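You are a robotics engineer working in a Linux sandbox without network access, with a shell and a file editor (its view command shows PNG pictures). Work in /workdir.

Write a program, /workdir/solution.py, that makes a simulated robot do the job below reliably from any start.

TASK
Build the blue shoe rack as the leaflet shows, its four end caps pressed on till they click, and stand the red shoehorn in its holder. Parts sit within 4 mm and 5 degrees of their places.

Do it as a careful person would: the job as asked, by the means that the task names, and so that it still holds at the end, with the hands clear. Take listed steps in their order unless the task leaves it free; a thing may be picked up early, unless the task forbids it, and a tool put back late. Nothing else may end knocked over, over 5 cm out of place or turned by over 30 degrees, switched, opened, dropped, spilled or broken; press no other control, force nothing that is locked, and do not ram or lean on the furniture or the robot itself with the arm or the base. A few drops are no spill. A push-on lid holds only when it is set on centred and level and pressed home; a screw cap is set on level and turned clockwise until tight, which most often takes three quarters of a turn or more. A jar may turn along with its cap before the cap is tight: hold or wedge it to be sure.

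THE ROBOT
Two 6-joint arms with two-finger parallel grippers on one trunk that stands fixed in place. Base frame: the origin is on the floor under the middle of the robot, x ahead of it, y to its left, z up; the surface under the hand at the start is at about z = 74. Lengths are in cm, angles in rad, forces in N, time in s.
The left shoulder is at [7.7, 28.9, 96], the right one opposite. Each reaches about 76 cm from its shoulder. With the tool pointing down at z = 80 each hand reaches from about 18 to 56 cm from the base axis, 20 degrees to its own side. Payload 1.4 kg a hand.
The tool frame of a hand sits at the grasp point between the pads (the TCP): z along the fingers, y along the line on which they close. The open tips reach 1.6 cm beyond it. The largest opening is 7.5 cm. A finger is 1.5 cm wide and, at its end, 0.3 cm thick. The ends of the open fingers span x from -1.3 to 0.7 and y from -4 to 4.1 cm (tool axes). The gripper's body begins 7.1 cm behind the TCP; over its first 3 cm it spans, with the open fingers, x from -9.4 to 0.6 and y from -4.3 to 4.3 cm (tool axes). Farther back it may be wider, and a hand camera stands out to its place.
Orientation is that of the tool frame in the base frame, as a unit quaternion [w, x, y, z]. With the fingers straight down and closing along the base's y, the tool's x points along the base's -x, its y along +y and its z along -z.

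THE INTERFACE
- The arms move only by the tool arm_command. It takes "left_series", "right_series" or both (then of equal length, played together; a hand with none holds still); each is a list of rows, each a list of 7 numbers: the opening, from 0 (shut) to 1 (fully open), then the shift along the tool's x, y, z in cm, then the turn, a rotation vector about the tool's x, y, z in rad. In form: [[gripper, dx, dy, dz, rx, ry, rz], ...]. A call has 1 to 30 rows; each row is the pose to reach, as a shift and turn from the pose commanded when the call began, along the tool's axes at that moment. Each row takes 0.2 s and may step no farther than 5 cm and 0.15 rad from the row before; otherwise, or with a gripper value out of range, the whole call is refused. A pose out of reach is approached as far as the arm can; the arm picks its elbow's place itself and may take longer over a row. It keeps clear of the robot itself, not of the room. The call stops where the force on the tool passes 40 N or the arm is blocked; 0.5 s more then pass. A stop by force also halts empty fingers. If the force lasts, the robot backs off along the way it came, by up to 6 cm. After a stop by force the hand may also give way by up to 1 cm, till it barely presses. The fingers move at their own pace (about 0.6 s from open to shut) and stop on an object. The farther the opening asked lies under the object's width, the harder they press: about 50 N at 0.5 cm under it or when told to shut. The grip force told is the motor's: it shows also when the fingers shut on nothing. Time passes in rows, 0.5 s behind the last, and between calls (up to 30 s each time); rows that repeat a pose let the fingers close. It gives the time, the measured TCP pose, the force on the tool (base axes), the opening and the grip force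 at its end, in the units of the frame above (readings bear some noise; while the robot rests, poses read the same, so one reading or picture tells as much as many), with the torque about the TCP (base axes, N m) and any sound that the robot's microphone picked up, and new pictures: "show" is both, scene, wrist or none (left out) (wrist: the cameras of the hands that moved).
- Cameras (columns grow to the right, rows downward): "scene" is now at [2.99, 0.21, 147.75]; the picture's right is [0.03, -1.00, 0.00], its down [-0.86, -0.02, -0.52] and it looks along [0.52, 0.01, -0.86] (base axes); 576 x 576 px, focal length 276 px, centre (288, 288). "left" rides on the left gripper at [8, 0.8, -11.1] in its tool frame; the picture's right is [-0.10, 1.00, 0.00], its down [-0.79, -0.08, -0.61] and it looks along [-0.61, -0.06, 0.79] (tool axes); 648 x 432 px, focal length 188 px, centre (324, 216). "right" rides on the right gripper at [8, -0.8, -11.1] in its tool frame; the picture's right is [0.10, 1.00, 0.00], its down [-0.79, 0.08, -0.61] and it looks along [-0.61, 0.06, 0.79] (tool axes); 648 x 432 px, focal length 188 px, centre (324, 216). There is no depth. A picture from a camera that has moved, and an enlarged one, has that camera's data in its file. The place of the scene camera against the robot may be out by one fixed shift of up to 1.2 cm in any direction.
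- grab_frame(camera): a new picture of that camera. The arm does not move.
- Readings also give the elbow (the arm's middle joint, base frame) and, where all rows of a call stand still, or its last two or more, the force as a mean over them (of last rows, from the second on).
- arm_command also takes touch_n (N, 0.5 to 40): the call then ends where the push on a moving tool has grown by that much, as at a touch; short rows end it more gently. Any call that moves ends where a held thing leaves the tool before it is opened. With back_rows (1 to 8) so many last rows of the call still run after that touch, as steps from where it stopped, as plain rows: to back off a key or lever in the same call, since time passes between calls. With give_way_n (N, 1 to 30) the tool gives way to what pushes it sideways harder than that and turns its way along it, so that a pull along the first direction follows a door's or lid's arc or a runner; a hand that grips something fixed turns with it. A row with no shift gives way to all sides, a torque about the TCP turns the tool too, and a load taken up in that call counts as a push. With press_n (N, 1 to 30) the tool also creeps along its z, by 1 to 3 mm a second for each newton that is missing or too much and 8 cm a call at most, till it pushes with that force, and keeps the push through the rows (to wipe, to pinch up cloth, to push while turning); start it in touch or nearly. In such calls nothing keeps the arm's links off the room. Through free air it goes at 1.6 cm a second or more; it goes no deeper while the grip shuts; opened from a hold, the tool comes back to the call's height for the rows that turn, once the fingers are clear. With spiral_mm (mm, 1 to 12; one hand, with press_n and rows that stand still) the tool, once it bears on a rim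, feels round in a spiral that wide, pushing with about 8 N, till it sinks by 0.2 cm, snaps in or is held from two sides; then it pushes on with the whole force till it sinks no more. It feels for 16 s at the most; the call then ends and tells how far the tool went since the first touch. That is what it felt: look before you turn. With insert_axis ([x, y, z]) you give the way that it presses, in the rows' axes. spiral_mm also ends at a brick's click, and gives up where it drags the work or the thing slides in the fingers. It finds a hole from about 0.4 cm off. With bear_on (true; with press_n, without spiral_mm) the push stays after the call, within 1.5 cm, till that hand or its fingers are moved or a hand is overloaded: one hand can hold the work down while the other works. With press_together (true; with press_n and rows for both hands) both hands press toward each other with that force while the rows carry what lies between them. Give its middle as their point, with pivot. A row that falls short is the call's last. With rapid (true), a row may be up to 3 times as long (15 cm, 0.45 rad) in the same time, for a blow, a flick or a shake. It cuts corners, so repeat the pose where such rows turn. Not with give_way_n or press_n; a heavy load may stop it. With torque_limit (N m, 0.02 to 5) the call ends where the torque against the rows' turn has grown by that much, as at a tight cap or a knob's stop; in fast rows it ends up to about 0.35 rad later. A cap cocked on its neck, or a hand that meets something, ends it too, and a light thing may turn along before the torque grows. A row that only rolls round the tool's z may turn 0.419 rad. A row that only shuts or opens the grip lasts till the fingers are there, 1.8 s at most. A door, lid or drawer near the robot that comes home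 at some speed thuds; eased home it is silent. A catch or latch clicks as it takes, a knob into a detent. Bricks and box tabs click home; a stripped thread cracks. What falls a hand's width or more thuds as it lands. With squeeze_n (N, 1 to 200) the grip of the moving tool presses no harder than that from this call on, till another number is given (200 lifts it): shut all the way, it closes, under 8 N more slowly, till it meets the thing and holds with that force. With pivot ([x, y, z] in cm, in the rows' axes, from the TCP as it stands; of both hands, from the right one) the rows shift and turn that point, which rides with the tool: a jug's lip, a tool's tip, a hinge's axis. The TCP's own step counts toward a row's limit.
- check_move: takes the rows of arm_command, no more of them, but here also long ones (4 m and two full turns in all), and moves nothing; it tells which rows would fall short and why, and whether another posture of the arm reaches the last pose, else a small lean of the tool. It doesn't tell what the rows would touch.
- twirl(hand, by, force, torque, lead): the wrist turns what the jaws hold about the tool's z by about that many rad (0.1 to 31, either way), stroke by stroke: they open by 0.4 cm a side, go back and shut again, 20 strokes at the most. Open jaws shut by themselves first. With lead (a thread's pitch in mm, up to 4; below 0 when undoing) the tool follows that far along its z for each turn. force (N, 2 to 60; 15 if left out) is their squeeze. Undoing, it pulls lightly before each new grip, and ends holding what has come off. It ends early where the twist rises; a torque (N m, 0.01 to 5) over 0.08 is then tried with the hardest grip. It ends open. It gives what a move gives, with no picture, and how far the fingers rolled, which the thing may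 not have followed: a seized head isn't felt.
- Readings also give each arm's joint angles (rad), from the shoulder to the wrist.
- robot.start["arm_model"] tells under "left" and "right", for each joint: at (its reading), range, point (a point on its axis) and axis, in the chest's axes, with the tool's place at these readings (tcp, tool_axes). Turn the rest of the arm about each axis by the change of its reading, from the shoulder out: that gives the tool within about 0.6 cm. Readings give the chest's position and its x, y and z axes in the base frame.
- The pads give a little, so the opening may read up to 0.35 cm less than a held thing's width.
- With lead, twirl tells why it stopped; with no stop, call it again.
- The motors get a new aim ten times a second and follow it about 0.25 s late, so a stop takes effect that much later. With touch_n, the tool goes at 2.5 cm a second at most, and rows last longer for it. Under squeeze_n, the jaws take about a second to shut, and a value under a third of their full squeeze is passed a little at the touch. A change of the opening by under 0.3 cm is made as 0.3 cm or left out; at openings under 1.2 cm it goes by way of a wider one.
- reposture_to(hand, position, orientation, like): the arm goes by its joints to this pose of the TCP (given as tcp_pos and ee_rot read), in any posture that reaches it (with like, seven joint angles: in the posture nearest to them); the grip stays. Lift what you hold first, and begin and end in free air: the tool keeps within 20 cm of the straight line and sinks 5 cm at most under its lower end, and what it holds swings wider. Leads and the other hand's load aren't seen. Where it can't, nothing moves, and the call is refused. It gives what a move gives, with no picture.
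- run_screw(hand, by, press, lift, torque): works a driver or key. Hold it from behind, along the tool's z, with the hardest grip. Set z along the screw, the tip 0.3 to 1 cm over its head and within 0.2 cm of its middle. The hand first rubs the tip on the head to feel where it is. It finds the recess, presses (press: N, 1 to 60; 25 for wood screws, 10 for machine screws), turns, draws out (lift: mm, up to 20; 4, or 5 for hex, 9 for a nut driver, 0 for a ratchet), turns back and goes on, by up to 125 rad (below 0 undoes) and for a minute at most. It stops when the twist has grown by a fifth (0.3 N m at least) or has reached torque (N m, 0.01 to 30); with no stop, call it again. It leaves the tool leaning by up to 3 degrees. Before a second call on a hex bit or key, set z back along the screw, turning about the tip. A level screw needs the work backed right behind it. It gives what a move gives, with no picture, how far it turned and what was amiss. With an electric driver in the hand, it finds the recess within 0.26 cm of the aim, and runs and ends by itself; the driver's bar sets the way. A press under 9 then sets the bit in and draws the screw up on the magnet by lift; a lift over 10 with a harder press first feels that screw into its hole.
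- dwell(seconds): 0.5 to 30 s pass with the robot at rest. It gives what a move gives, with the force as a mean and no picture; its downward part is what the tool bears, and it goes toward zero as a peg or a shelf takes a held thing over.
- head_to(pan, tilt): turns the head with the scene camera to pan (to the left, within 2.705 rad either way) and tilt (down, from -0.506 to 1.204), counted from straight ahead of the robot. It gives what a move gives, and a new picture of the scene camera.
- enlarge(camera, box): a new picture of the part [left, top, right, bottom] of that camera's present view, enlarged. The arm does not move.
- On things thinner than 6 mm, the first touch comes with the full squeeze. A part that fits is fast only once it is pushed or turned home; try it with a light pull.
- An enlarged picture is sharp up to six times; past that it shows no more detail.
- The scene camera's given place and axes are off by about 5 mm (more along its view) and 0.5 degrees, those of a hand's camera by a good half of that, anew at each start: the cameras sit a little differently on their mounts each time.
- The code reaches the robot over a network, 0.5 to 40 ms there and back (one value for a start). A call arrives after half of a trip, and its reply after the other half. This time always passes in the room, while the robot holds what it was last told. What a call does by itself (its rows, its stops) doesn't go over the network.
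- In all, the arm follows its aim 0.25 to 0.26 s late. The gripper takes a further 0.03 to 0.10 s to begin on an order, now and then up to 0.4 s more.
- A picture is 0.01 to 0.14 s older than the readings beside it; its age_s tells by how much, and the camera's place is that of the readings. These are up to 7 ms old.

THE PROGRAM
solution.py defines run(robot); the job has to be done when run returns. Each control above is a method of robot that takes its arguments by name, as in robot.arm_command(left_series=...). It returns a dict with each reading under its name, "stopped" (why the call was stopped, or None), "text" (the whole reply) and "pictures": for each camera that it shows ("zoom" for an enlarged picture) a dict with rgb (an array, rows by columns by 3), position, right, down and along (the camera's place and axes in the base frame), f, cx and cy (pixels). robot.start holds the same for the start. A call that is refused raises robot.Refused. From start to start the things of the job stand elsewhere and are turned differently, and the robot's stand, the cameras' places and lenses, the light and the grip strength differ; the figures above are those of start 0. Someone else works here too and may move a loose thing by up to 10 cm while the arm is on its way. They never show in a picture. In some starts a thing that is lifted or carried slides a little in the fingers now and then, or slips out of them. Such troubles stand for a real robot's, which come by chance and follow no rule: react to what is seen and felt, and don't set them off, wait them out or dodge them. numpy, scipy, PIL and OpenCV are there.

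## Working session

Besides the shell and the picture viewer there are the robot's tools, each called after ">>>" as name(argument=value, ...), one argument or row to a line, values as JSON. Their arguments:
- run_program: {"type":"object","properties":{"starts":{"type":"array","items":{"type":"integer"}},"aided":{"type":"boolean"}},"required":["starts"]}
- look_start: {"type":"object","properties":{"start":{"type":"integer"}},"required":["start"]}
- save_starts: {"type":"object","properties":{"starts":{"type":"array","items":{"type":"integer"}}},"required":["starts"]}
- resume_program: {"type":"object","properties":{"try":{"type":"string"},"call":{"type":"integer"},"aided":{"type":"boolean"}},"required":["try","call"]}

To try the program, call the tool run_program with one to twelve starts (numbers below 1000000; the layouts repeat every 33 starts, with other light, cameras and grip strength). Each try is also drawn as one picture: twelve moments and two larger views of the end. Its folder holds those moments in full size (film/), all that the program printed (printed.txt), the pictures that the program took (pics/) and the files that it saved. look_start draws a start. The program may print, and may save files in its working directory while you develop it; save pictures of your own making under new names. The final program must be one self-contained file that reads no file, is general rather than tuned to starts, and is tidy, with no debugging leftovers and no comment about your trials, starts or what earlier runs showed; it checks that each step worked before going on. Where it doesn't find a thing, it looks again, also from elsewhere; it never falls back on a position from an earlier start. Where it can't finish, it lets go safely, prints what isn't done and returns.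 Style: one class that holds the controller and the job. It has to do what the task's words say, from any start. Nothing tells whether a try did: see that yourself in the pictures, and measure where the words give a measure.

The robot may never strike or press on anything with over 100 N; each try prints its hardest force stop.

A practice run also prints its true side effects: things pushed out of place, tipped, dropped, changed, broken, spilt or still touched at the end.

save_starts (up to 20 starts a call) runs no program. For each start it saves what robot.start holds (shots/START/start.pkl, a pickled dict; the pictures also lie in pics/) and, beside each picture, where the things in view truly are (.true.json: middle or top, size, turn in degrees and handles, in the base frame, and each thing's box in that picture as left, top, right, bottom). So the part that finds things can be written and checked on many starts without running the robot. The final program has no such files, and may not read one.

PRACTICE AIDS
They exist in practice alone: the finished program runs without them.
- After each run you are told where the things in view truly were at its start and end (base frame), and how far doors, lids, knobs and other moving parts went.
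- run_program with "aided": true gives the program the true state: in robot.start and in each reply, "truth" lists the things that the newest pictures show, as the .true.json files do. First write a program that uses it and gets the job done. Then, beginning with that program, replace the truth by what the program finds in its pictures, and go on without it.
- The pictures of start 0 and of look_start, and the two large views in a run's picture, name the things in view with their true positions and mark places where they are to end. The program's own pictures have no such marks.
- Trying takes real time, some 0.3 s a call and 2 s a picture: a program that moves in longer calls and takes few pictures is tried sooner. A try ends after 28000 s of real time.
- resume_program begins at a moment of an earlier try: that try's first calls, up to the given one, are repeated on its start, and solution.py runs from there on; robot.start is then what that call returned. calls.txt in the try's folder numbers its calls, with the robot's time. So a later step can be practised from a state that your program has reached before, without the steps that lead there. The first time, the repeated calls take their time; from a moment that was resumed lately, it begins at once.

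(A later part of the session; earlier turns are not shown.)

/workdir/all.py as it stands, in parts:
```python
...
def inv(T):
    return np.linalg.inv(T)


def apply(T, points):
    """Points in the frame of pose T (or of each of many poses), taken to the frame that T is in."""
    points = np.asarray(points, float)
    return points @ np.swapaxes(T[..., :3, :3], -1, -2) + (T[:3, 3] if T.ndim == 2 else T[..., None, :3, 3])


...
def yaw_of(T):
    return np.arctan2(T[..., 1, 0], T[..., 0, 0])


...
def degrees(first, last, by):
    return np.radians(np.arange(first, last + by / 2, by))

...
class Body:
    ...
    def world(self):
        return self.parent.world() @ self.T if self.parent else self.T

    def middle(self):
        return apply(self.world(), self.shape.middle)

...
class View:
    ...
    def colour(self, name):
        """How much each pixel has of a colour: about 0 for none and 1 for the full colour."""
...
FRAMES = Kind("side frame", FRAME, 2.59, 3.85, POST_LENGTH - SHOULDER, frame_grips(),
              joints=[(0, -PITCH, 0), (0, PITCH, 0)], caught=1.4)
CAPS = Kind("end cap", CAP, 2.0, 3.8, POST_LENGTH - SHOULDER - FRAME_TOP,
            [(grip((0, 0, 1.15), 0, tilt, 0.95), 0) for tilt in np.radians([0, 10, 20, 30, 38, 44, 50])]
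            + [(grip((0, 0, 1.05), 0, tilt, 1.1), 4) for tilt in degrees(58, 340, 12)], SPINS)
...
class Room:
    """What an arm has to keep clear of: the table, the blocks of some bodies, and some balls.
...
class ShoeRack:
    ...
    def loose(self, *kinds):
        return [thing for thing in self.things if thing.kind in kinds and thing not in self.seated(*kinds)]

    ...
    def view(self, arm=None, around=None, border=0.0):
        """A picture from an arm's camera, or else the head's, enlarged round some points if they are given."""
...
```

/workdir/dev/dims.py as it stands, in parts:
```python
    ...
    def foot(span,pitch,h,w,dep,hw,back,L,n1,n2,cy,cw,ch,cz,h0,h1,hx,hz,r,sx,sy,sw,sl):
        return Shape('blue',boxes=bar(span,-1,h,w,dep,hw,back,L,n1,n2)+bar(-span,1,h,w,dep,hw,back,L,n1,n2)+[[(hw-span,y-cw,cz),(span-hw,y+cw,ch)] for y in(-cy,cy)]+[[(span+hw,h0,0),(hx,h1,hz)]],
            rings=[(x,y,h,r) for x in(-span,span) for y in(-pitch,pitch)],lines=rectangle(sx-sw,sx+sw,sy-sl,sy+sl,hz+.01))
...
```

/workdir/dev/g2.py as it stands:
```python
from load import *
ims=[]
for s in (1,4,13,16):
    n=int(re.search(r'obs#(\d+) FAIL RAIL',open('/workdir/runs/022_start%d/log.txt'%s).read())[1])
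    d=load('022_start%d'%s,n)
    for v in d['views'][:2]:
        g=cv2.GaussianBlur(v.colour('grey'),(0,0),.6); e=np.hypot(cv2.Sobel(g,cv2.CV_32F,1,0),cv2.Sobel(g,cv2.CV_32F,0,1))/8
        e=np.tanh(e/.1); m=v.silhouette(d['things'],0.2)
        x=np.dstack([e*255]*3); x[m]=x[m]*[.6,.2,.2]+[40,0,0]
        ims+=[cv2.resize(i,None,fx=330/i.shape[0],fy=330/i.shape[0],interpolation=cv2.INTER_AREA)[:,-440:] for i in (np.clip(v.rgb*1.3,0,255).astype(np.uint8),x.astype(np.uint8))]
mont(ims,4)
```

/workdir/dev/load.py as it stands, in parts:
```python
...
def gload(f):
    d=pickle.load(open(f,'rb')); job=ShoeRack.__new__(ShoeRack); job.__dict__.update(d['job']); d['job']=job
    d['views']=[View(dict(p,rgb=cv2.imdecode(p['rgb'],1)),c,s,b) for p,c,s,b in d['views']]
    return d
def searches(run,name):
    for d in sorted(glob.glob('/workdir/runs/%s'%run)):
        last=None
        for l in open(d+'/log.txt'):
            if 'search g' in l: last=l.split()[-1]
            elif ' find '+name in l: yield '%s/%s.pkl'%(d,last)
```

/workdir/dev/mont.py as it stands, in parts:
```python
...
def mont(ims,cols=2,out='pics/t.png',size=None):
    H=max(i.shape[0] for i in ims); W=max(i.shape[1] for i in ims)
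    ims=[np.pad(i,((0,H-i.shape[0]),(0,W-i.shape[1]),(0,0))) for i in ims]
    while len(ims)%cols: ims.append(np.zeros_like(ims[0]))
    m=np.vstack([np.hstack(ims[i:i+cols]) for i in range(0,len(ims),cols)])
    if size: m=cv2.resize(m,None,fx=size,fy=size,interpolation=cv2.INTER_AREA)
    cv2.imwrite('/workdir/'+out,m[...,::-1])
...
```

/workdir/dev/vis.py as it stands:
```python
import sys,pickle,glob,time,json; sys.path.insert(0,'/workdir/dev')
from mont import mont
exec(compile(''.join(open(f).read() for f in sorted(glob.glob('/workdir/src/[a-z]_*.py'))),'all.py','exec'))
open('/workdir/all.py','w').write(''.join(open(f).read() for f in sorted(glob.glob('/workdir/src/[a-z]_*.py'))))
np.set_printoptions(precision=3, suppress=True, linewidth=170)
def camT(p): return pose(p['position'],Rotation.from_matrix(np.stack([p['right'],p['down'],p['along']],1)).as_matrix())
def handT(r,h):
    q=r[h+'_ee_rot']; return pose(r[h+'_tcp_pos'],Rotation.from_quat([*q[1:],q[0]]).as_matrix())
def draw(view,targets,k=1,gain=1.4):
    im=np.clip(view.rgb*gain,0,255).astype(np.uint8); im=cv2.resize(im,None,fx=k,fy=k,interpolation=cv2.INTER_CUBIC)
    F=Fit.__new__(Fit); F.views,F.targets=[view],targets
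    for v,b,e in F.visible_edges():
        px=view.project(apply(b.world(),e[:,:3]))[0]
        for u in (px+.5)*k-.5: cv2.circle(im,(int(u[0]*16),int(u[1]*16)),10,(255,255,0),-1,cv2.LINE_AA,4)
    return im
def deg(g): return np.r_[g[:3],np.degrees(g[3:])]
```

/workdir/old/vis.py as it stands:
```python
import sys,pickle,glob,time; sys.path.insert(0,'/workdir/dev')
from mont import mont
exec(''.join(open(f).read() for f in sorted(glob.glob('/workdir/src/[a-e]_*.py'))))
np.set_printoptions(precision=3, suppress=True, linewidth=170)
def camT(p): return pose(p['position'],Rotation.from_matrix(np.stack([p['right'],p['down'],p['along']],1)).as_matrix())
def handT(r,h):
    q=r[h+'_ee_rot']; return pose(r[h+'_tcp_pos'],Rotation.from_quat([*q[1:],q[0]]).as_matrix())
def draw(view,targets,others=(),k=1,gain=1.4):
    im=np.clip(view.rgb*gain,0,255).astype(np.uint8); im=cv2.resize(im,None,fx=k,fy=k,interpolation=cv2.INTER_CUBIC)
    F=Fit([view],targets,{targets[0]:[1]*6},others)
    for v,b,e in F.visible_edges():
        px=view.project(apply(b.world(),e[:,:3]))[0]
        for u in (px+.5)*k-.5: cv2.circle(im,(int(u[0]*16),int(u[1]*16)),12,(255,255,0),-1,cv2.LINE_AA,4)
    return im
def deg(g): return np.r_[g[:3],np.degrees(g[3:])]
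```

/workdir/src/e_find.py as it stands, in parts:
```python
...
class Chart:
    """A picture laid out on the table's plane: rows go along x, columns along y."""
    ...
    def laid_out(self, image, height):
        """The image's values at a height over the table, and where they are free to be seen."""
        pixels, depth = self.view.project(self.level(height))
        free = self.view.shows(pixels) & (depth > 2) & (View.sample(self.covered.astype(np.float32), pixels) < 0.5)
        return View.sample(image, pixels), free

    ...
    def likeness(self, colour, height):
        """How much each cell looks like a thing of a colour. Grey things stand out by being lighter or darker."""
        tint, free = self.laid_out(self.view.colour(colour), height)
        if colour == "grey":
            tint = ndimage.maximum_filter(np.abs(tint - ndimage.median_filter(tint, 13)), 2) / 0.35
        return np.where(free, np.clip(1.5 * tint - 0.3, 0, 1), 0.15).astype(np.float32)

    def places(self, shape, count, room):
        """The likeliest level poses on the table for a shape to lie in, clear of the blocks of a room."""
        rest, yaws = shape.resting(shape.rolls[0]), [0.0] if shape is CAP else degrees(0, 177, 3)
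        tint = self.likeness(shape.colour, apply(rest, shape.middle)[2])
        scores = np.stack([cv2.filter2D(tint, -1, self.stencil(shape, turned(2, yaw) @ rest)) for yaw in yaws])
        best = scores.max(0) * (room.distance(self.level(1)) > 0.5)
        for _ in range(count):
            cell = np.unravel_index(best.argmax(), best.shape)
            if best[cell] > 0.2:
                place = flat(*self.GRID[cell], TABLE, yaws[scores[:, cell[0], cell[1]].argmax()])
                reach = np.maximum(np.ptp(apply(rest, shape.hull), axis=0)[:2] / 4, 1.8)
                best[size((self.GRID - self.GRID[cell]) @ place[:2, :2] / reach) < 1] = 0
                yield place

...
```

View /workdir/pics/t.png

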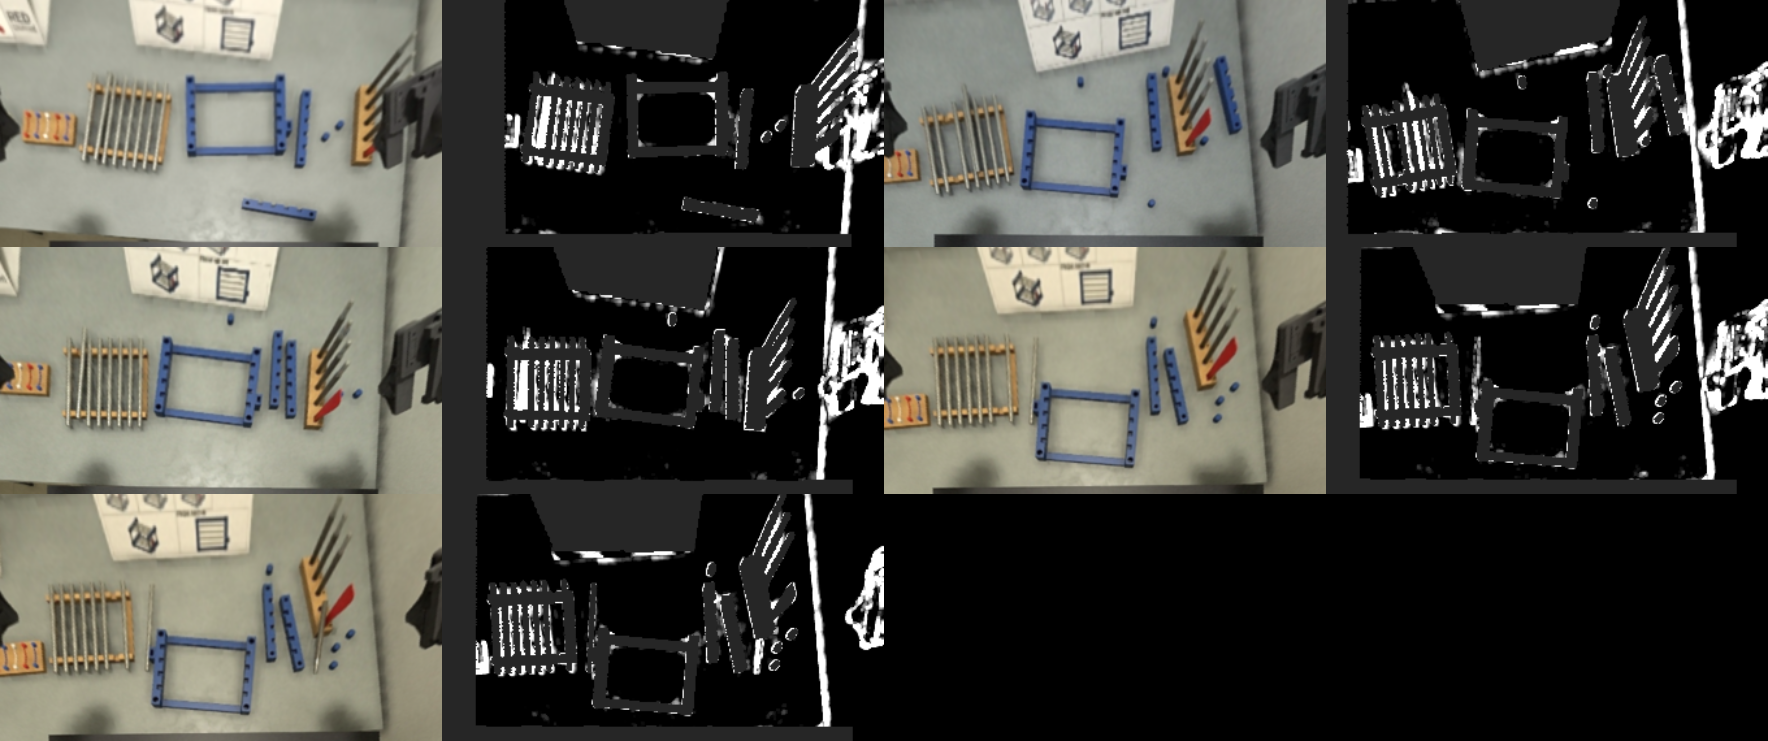

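```bash
cd /workdir/dev; sed -i "s#'022_start%d/'%s,n#'022_start%d'%s,n#" g2.py; python3 g2.py
```

```text
(no output)
```

View /workdir/pics/t.png

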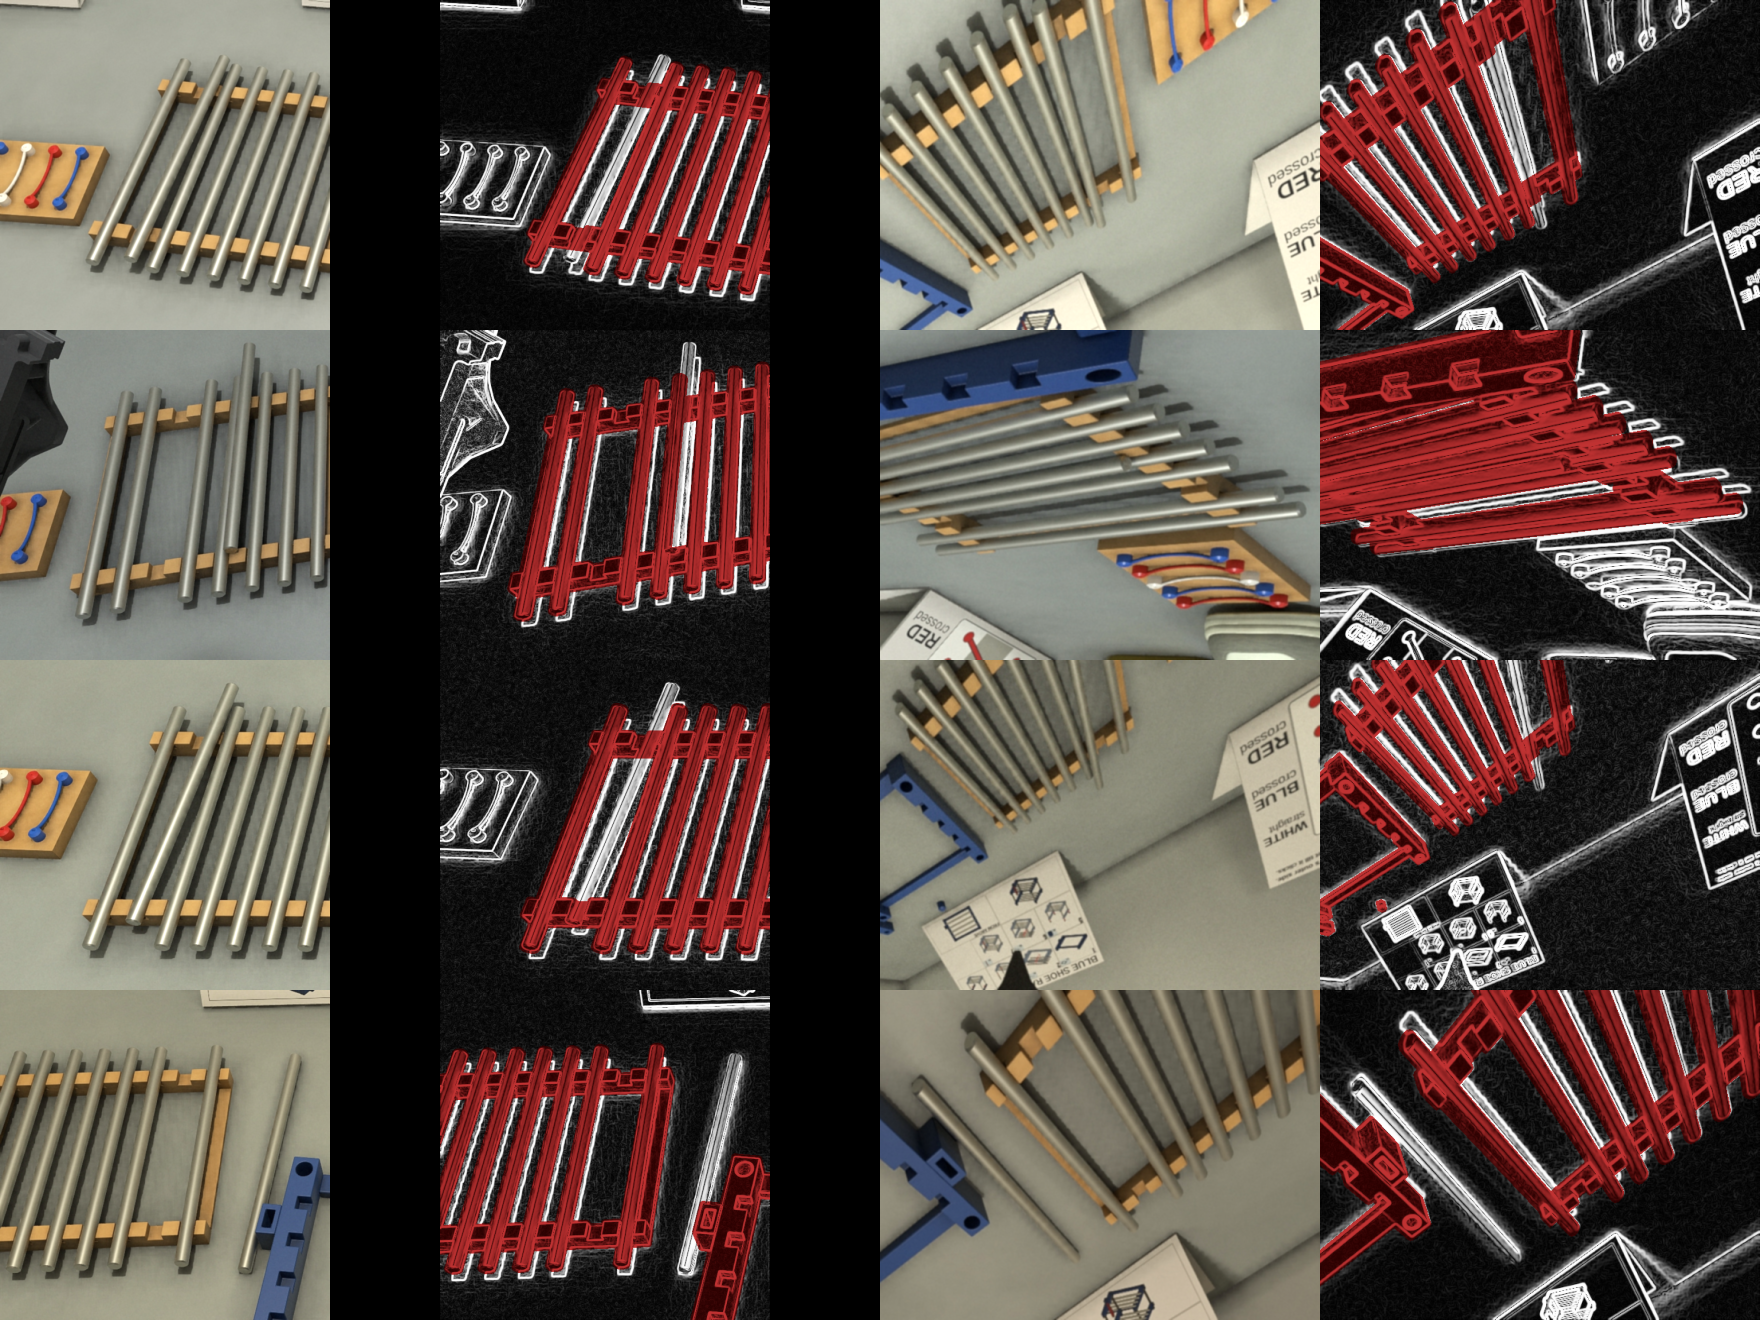

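```bash
cd /workdir/dev; cat > g3.py <<'EOF'
from load import *
cases=[(1,'RAIL',(55.4,33.5,76.8,-9)),(4,'RAIL',(50,38.5,76.8,10)),(13,'RAIL',(51.9,40,76.6,-5)),(16,'RAIL',(51.4,19.5,74.7,-4)),(16,'POST',(45.8,-32,77.2,-12))]
def ridge(self,colour,height):
    tint,free=self.laid_out(self.view.colour(colour),height)
    if MODE=='top': t=ndimage.white_tophat(tint,4)/.3
    elif MODE=='both': t=np.minimum(ndimage.maximum_filter(ndimage.white_tophat(tint,4),3),ndimage.maximum_filter(ndimage.black_tophat(tint,5),3))/.3
    elif MODE=='topmax': t=ndimage.maximum_filter(ndimage.white_tophat(tint,4)*free,3)/.3; free=ndimage.maximum_filter(free,3)
    return np.where(free,np.clip(1.5*t-.3,0,1),.15).astype(np.float32)
Chart.likeness=ridge
ims=[]
for s,name,t in cases:
  for f in list(searches('022_start%d'%s,name))[:1]:
    d=gload(f); job=d['job']; v=d['views'][0]
    off=job.foot.middle()-np.array([x['centre'] for x in d['truth'] if 'foot' in x['name']][0]); p=np.array(t[:3])+off
    eye=v.camera.world()[:3,3]; p=p+(eye-p)*(74.7-p[2])/(eye-p)[2]
    for MODE in ('top','both','topmax'):
        ch=Chart(v,job.things+job.scenery)
        class R:
            def distance(s,x): return Room(job.scenery).distance(x)-1.5
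        out=[]
        for k,P in enumerate(ch.places(d['body'].shape,12,R())):
            e=apply(inv(P),p)[:2]; a=(np.degrees(yaw_of(P))-t[3]+90)%180-90
            if abs(e[1])<2 and abs(e[0])<8: out.append('#%d %.1f %.1f %.0f'%(k,*e,a))
        print(s,name,MODE,out)
        ims.append(np.dstack([(ch.likeness('grey',.7)*255).astype(np.uint8)[::-1,::-1]]*3))
mont(ims,3)
EOF
sed -i 's/if best\[cell\] > 0.2:/if best[cell] > 0.1:/' ../src/e_find.py; python3 g3.py
```

```text
1 RAIL top ['#0 0.0 0.1 0', '#1 -7.3 0.2 0', '#2 6.9 0.4 0']
1 RAIL both ['#0 -1.5 -0.5 0', '#2 5.4 -0.6 0', '#11 7.2 0.7 9']
1 RAIL topmax ['#0 -1.2 0.3 0', '#2 5.7 0.2 0']
4 RAIL top []
4 RAIL both ['#0 -0.2 0.1 -1', '#2 6.7 0.3 -1']
4 RAIL topmax []
13 RAIL top ['#0 0.4 -0.0 -1', '#1 -7.2 0.3 2', '#3 6.8 0.3 2']
13 RAIL both ['#0 0.4 -0.1 2', '#2 7.2 -0.1 2']
13 RAIL topmax ['#0 0.4 0.3 2', '#3 7.2 0.3 -1']
16 RAIL top ['#6 -2.6 -0.2 1']
16 RAIL both ['#0 -1.1 0.3 1', '#1 5.8 0.2 1', '#2 -7.9 0.3 1', '#9 6.4 0.3 13']
16 RAIL topmax ['#0 -2.7 0.2 1', '#1 4.2 0.2 1']
16 POST top ['#8 0.8 -0.4 -3']
16 POST both ['#0 -2.2 0.3 6', '#1 -7.0 0.6 9', '#2 2.3 -0.1 0', '#4 -2.0 -1.2 18', '#9 -0.3 -1.7 -12', '#11 4.2 -1.0 -12']
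16 POST topmax ['#5 -2.2 0.3 6', '#6 -7.0 0.6 9', '#8 1.6 -0.6 -3']
```

View /workdir/pics/t.png

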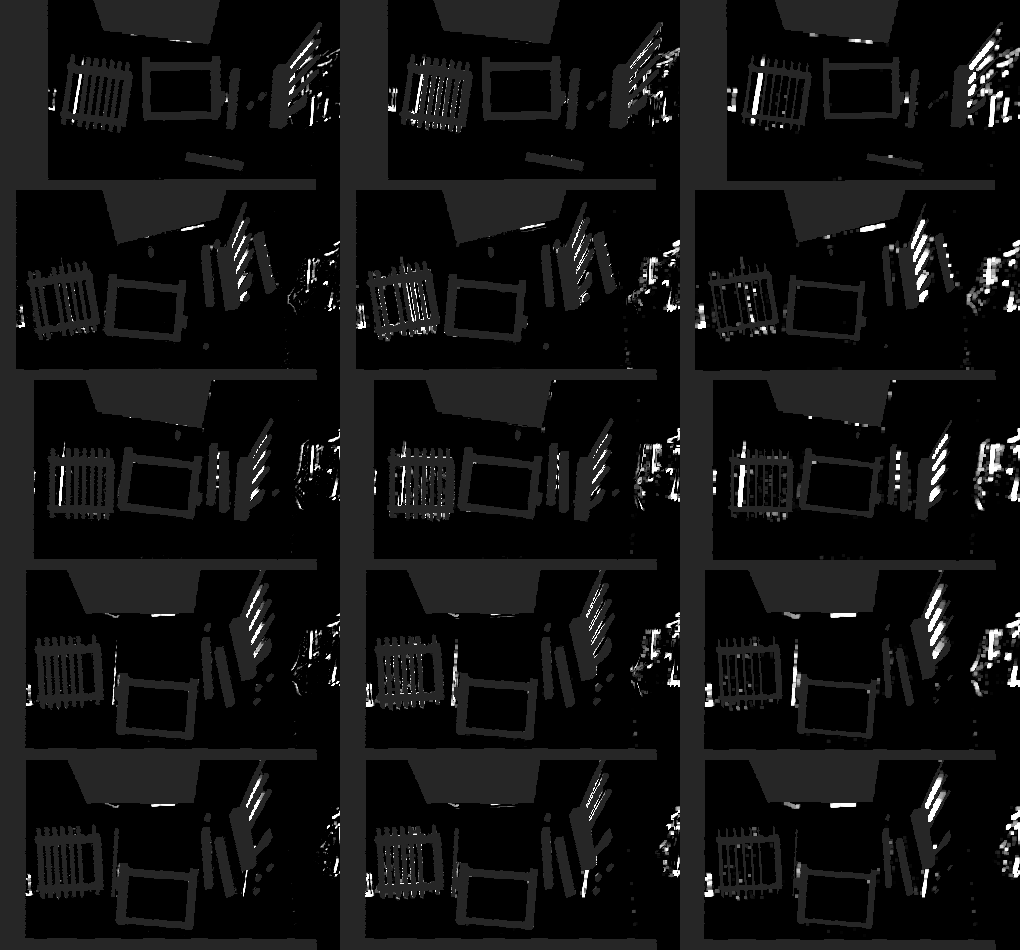

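```bash
cd /workdir; grep -h -E "guesses FRAME" runs/022_start*/log.txt | sed -E 's/ +/ /g' | cut -d' ' -f2,5- ; grep -h -B4 "find CAP.*True" runs/022_start*/log.txt | grep "guesses" | sed -E 's/ +/ /g' | cut -d' ' -f2,5- | awk '{m=9; for(i=8;i<=15;i++) if($i<m) m=$i; print $1,$2,$3,$4,"v"$5,$6,m,$16}' | column -c 160; for s in 16 19; do grep TRUTH runs/022_start$s/log.txt | tail -2 | cut -c1-400;  grep KNOWN runs/022_start$s/log.txt | tail -2 | sed -E 's/array//g;s/ +/ /g'| cut -c1-400; done; grep -c "overlook" runs/022*/log.txt
```

```text
17 (52.0 -27.2 74.0|-93) 1 0.44 0.08 0.24 0.58 0.47 0.35 0.20 0.34
17 (27.2 -20.0 74.0|-9) 1 0.39 0.02 0.18 0.53 0.43 0.26 0.11 0.31
20 (51.2 -22.8 74.0|-90) 1 0.08 0.34 0.51 0.23 0.40 0.33 0.18 0.28
20 (54.0 -18.0 74.0|-90) 1 0.36 0.00 0.16 0.50 0.38 0.24 0.09 0.26
23 (50.0 -24.4 74.0|-78) 1 0.02 0.28 0.44 0.16 0.34 0.23 0.09 0.23
23 (53.2 -17.6 74.0|-87) 1 0.40 0.05 0.21 0.54 0.43 0.30 0.15 0.30
350 (48.8 -22.4 74.0|-75) 3 0.07 0.29 0.40 0.18 0.30 0.25 0.16 0.21
20 (52.8 -28.4 74.0|-87) 1 0.03 0.27 0.43 0.17 0.34 0.23 0.08 0.23
20 (60.0 -19.6 74.0|-102) 1 0.24 0.02 0.10 0.31 0.21 0.14 0.10 0.16
217 (57.2 -14.4 74.0|-93) 3 0.33 0.02 0.17 0.47 0.34 0.29 0.16 0.22
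23 (63.2 -39.6 74.0|-78) 1 0.38 0.00 0.16 0.51 0.43 0.24 0.10 0.31
23 (58.0 -17.2 74.0|-84) 1 0.04 0.27 0.43 0.18 0.32 0.22 0.07 0.19
25 (52.0 -15.6 74.0|-90) 1 0.06 0.28 0.43 0.20 0.31 0.23 0.10 0.19
25 (51.6 -10.4 74.0|-90) 1 0.35 0.01 0.16 0.48 0.37 0.23 0.10 0.26
 350 TRUTH [('blue side frame', [51.9, -17.3, 75.3], [2.6, 22.4, 2.6], None), ('blue side frame', [48.4, -22.6, 75.3], [2.6, 22.4, 2.6], None)]
 463 TRUTH []
 350 KNOWN [(([ 51.64, -16.91, 75.3 ]), '(51.6 -16.9 74.0|94)', ([ 0., -0., 1.])), (([ 48.2 , -22.25, 75.3 ]), '(48.2 -22.3 74.0|-76)', ([0., 0., 1.]))] LOST []
 463 KNOWN [(([ 48.7 , -41.98, 75.04]), '(48.7 -42.0 74.0|180)', ([-0., -0., 1.])), (([ 44.79, -38.05, 75.04]), '(44.8 -38.1 74.0|-180)', ([-0., -0., 1.])), (([ 68.55, -17.06, 75.04]), '(68.6 -17.1 74.0|180)', ([-0., -0., 1.]))] LOST ['CAP']
 217 TRUTH [('blue side frame', [57.1, -13.2, 75.3], [2.6, 22.4, 2.6], None), ('blue side frame', [53.2, -26.7, 75.3], [2.6, 22.4, 2.6], None)]
 259 TRUTH []
 217 KNOWN [(([ 52.46, -27.59, 75.3 ]), '(52.5 -27.6 74.0|-86)', ([-0., 0., 1.])), (([ 56.52, -14.07, 75.3 ]), '(56.5 -14.1 74.0|86)', ([ 0., -0., 1.]))] LOST []
 259 KNOWN [(([ 50.14, -39.47, 75.04]), '(50.1 -39.5 74.0|180)', ([-0., -0., 1.])), (([ 64.4 , -37.35, 75.04]), '(64.4 -37.3 74.0|180)', ([-0., -0., 1.])), (([ 63.11, -43.33, 75.04]), '(63.1 -43.3 74.0|-180)', ([-0., -0., 1.])), (([ 46.21, -44.37, 75.04]), '(46.2 -44.4 74.0|-180)', ([-0., -0., 1.]))] LOST []
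runs/022_start1/log.txt:11
runs/022_start13/log.txt:4
runs/022_start16/log.txt:19
runs/022_start19/log.txt:4
runs/022_start4/log.txt:4
runs/022_start8/log.txt:4bash: column: command not found
```

```bash
cd /workdir/dev; cat > g1.py <<'EOF'
from load import *
ims=[]
for s in (1,16,19):
    fs=list(searches('022_start%d'%s,'CAP'))
    heads=[d for d in map(gload,fs[-14:]) if d['views'][0].camera is d['job'].head] or [gload(fs[2])]
    d=heads[-1]; job=d['job']; v=d['views'][0]
    im=draw(v,job.loose(CAPS,FRAMES),2)[380:800,500:1100]; ims.append(im)
    d=gload(fs[-1]); ims.append(cv2.resize(draw(d['views'][0],d['job'].loose(CAPS,FRAMES)),(600,420)))
mont(ims,2)
EOF
python3 g1.py
```

```text
(no output)
```

View /workdir/pics/t.png

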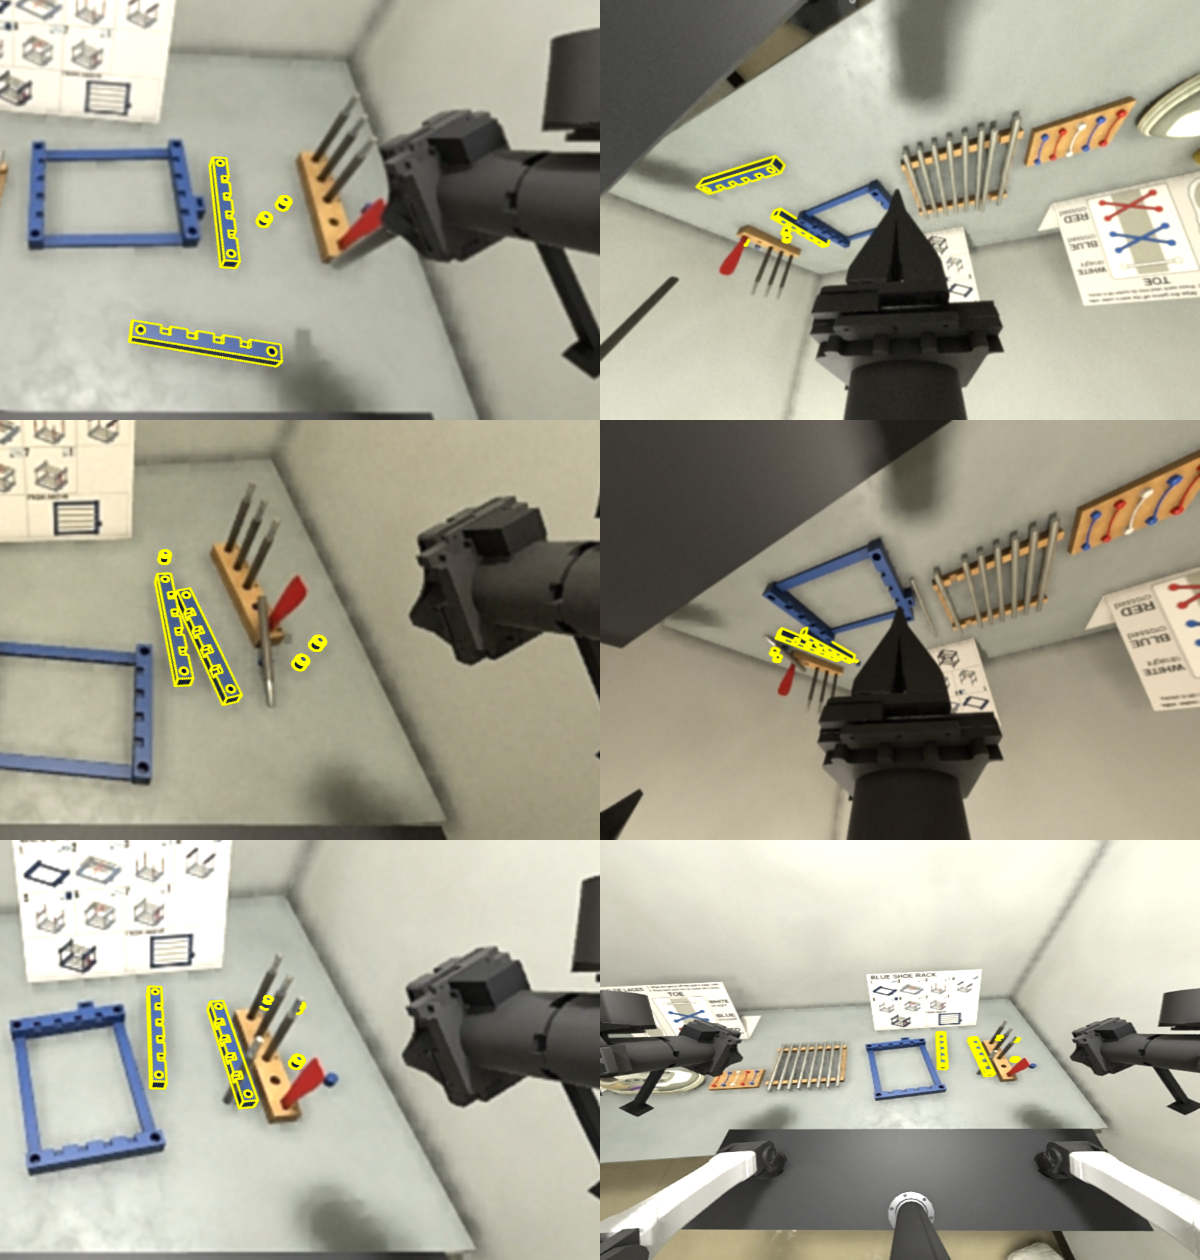

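```bash
cd /workdir; ls; wc -l src/*; cat src/e_find.py
```

```text
__pycache__
all.py
dev
old
pics
runs
shots
solution.py
src
start0
  119 src/a_geom.py
  176 src/b_shapes.py
  340 src/c_fit.py
  158 src/d_kin.py
   81 src/e_find.py
  205 src/e_plan.py
  814 src/f_job.py
 1893 total


# ---------------------------------------------------------------- finding things on the table

class Chart:
    """A picture laid out on the table's plane: rows go along x, columns along y."""
    CELL = 0.4
    GRID = np.stack(np.meshgrid(np.arange(16, 92, CELL), np.arange(-70, 66, CELL), indexing="ij"), -1)

    def __init__(self, view, known):
        self.view = view
        self.covered = view.silhouette(known, 0.25)

    def level(self, height):
        return np.dstack([self.GRID, np.full(self.GRID.shape[:2], TABLE + height)])

    def laid_out(self, image, height):
        """The image's values at a height over the table, and where they are free to be seen."""
        pixels, depth = self.view.project(self.level(height))
        free = self.view.shows(pixels) & (depth > 2) & (View.sample(self.covered.astype(np.float32), pixels) < 0.5)
        return View.sample(image, pixels), free

    def stencil(self, shape, T):
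        """Weights that favour the shape's colour on its footprint and the lack of it a little way off."""
        half = int((size(apply(T, shape.hull)[:, :2]).max() + 3) / self.CELL)
        inside = np.zeros((2 * half + 1,) * 2, np.uint8)
        for block in shape.blocks:
            cells = apply(T, corners(*block))[:, 1::-1] / self.CELL + half
            cv2.fillConvexPoly(inside, cv2.convexHull(np.rint(16 * cells).astype(np.int32)), 1, shift=4)
        away = ndimage.distance_transform_edt(1 - inside) * self.CELL
        around = (away > 1.2) & (away < 2.4)
        return (inside / inside.sum() - around / around.sum()).astype(np.float32)

    def likeness(self, colour, height):
        """How much each cell looks like a thing of a colour. Grey things stand out by being lighter or darker."""
        tint, free = self.laid_out(self.view.colour(colour), height)
        if colour == "grey":
            tint = ndimage.maximum_filter(np.abs(tint - ndimage.median_filter(tint, 13)), 2) / 0.35
        return np.where(free, np.clip(1.5 * tint - 0.3, 0, 1), 0.15).astype(np.float32)

    def places(self, shape, count, room):
        """The likeliest level poses on the table for a shape to lie in, clear of the blocks of a room."""
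        rest, yaws = shape.resting(shape.rolls[0]), [0.0] if shape is CAP else degrees(0, 177, 3)
        tint = self.likeness(shape.colour, apply(rest, shape.middle)[2])
        scores = np.stack([cv2.filter2D(tint, -1, self.stencil(shape, turned(2, yaw) @ rest)) for yaw in yaws])
        best = scores.max(0) * (room.distance(self.level(1)) > 0.5)
        for _ in range(count):
            cell = np.unravel_index(best.argmax(), best.shape)
            if best[cell] > 0.1:
                place = flat(*self.GRID[cell], TABLE, yaws[scores[:, cell[0], cell[1]].argmax()])
                reach = np.maximum(np.ptp(apply(rest, shape.hull), axis=0)[:2] / 4, 1.8)
                best[size((self.GRID - self.GRID[cell]) @ place[:2, :2] / reach) < 1] = 0
                yield place

    def wall(self, start):
        """The dark line in which the table meets a wall to the right of y = start, as a pose on that line."""
        light, free = self.laid_out(self.view.colour("grey"), 0)
        rows = np.flatnonzero(np.abs(self.GRID[:, 0, 0] - 55) < 28)
        xs, ys = self.GRID[rows, 0, 0] - 45, self.GRID[0, :, 1]
        dip = np.minimum(np.roll(light, 6, 1), np.roll(light, -6, 1)) - ndimage.uniform_filter(light, 3)
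        dip = np.where(ndimage.minimum_filter(free, 5), np.tanh(dip / 0.5), 0)
        lines = [(y, yaw) for y in ys[ys < start] for yaw in degrees(-15, 15, 0.5)]
        cells = np.rint((np.array([y + xs * np.tan(yaw) for y, yaw in lines]) - ys[0]) / self.CELL).astype(int)
        scores = dip[rows, cells.clip(0, len(ys) - 1)].mean(1)
        y, yaw = lines[scores.argmax()]
        return flat(45, y, TABLE, yaw)

    def leaflet(self):
        """The middle of the near edge of the largest white sheet, as a pose, and half the length of that edge."""
        light, free = self.laid_out(self.view.colour("grey"), 0)
        ahead = np.abs(self.GRID[..., 1]) < 40
        excess = light - np.median(light[free & ahead & (self.GRID[..., 0] > 45)])
        white = ahead & (excess > 0.55 * np.percentile(excess[free & ahead], 97))
        patches = ndimage.label(ndimage.binary_closing(ndimage.binary_opening(white, np.ones((2, 5))), np.ones((5, 13))))[0]
        sheet = patches == np.bincount(patches[patches > 0], minlength=1).argmax()
        columns = np.flatnonzero(sheet.any(0))
        xs, ys = self.GRID[sheet.argmax(0)[columns], columns].T
        slope = np.median((xs[20:] - xs[:-20]) / (ys[20:] - ys[:-20]))
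        x = np.percentile(xs - slope * ys, 30)
        first, last = ys[np.abs(xs - slope * ys - x) < 3][[0, -1]]
        return flat(x + slope * (first + last) / 2, (first + last) / 2, TABLE, -np.arctan(slope)), (last - first) / 2
```

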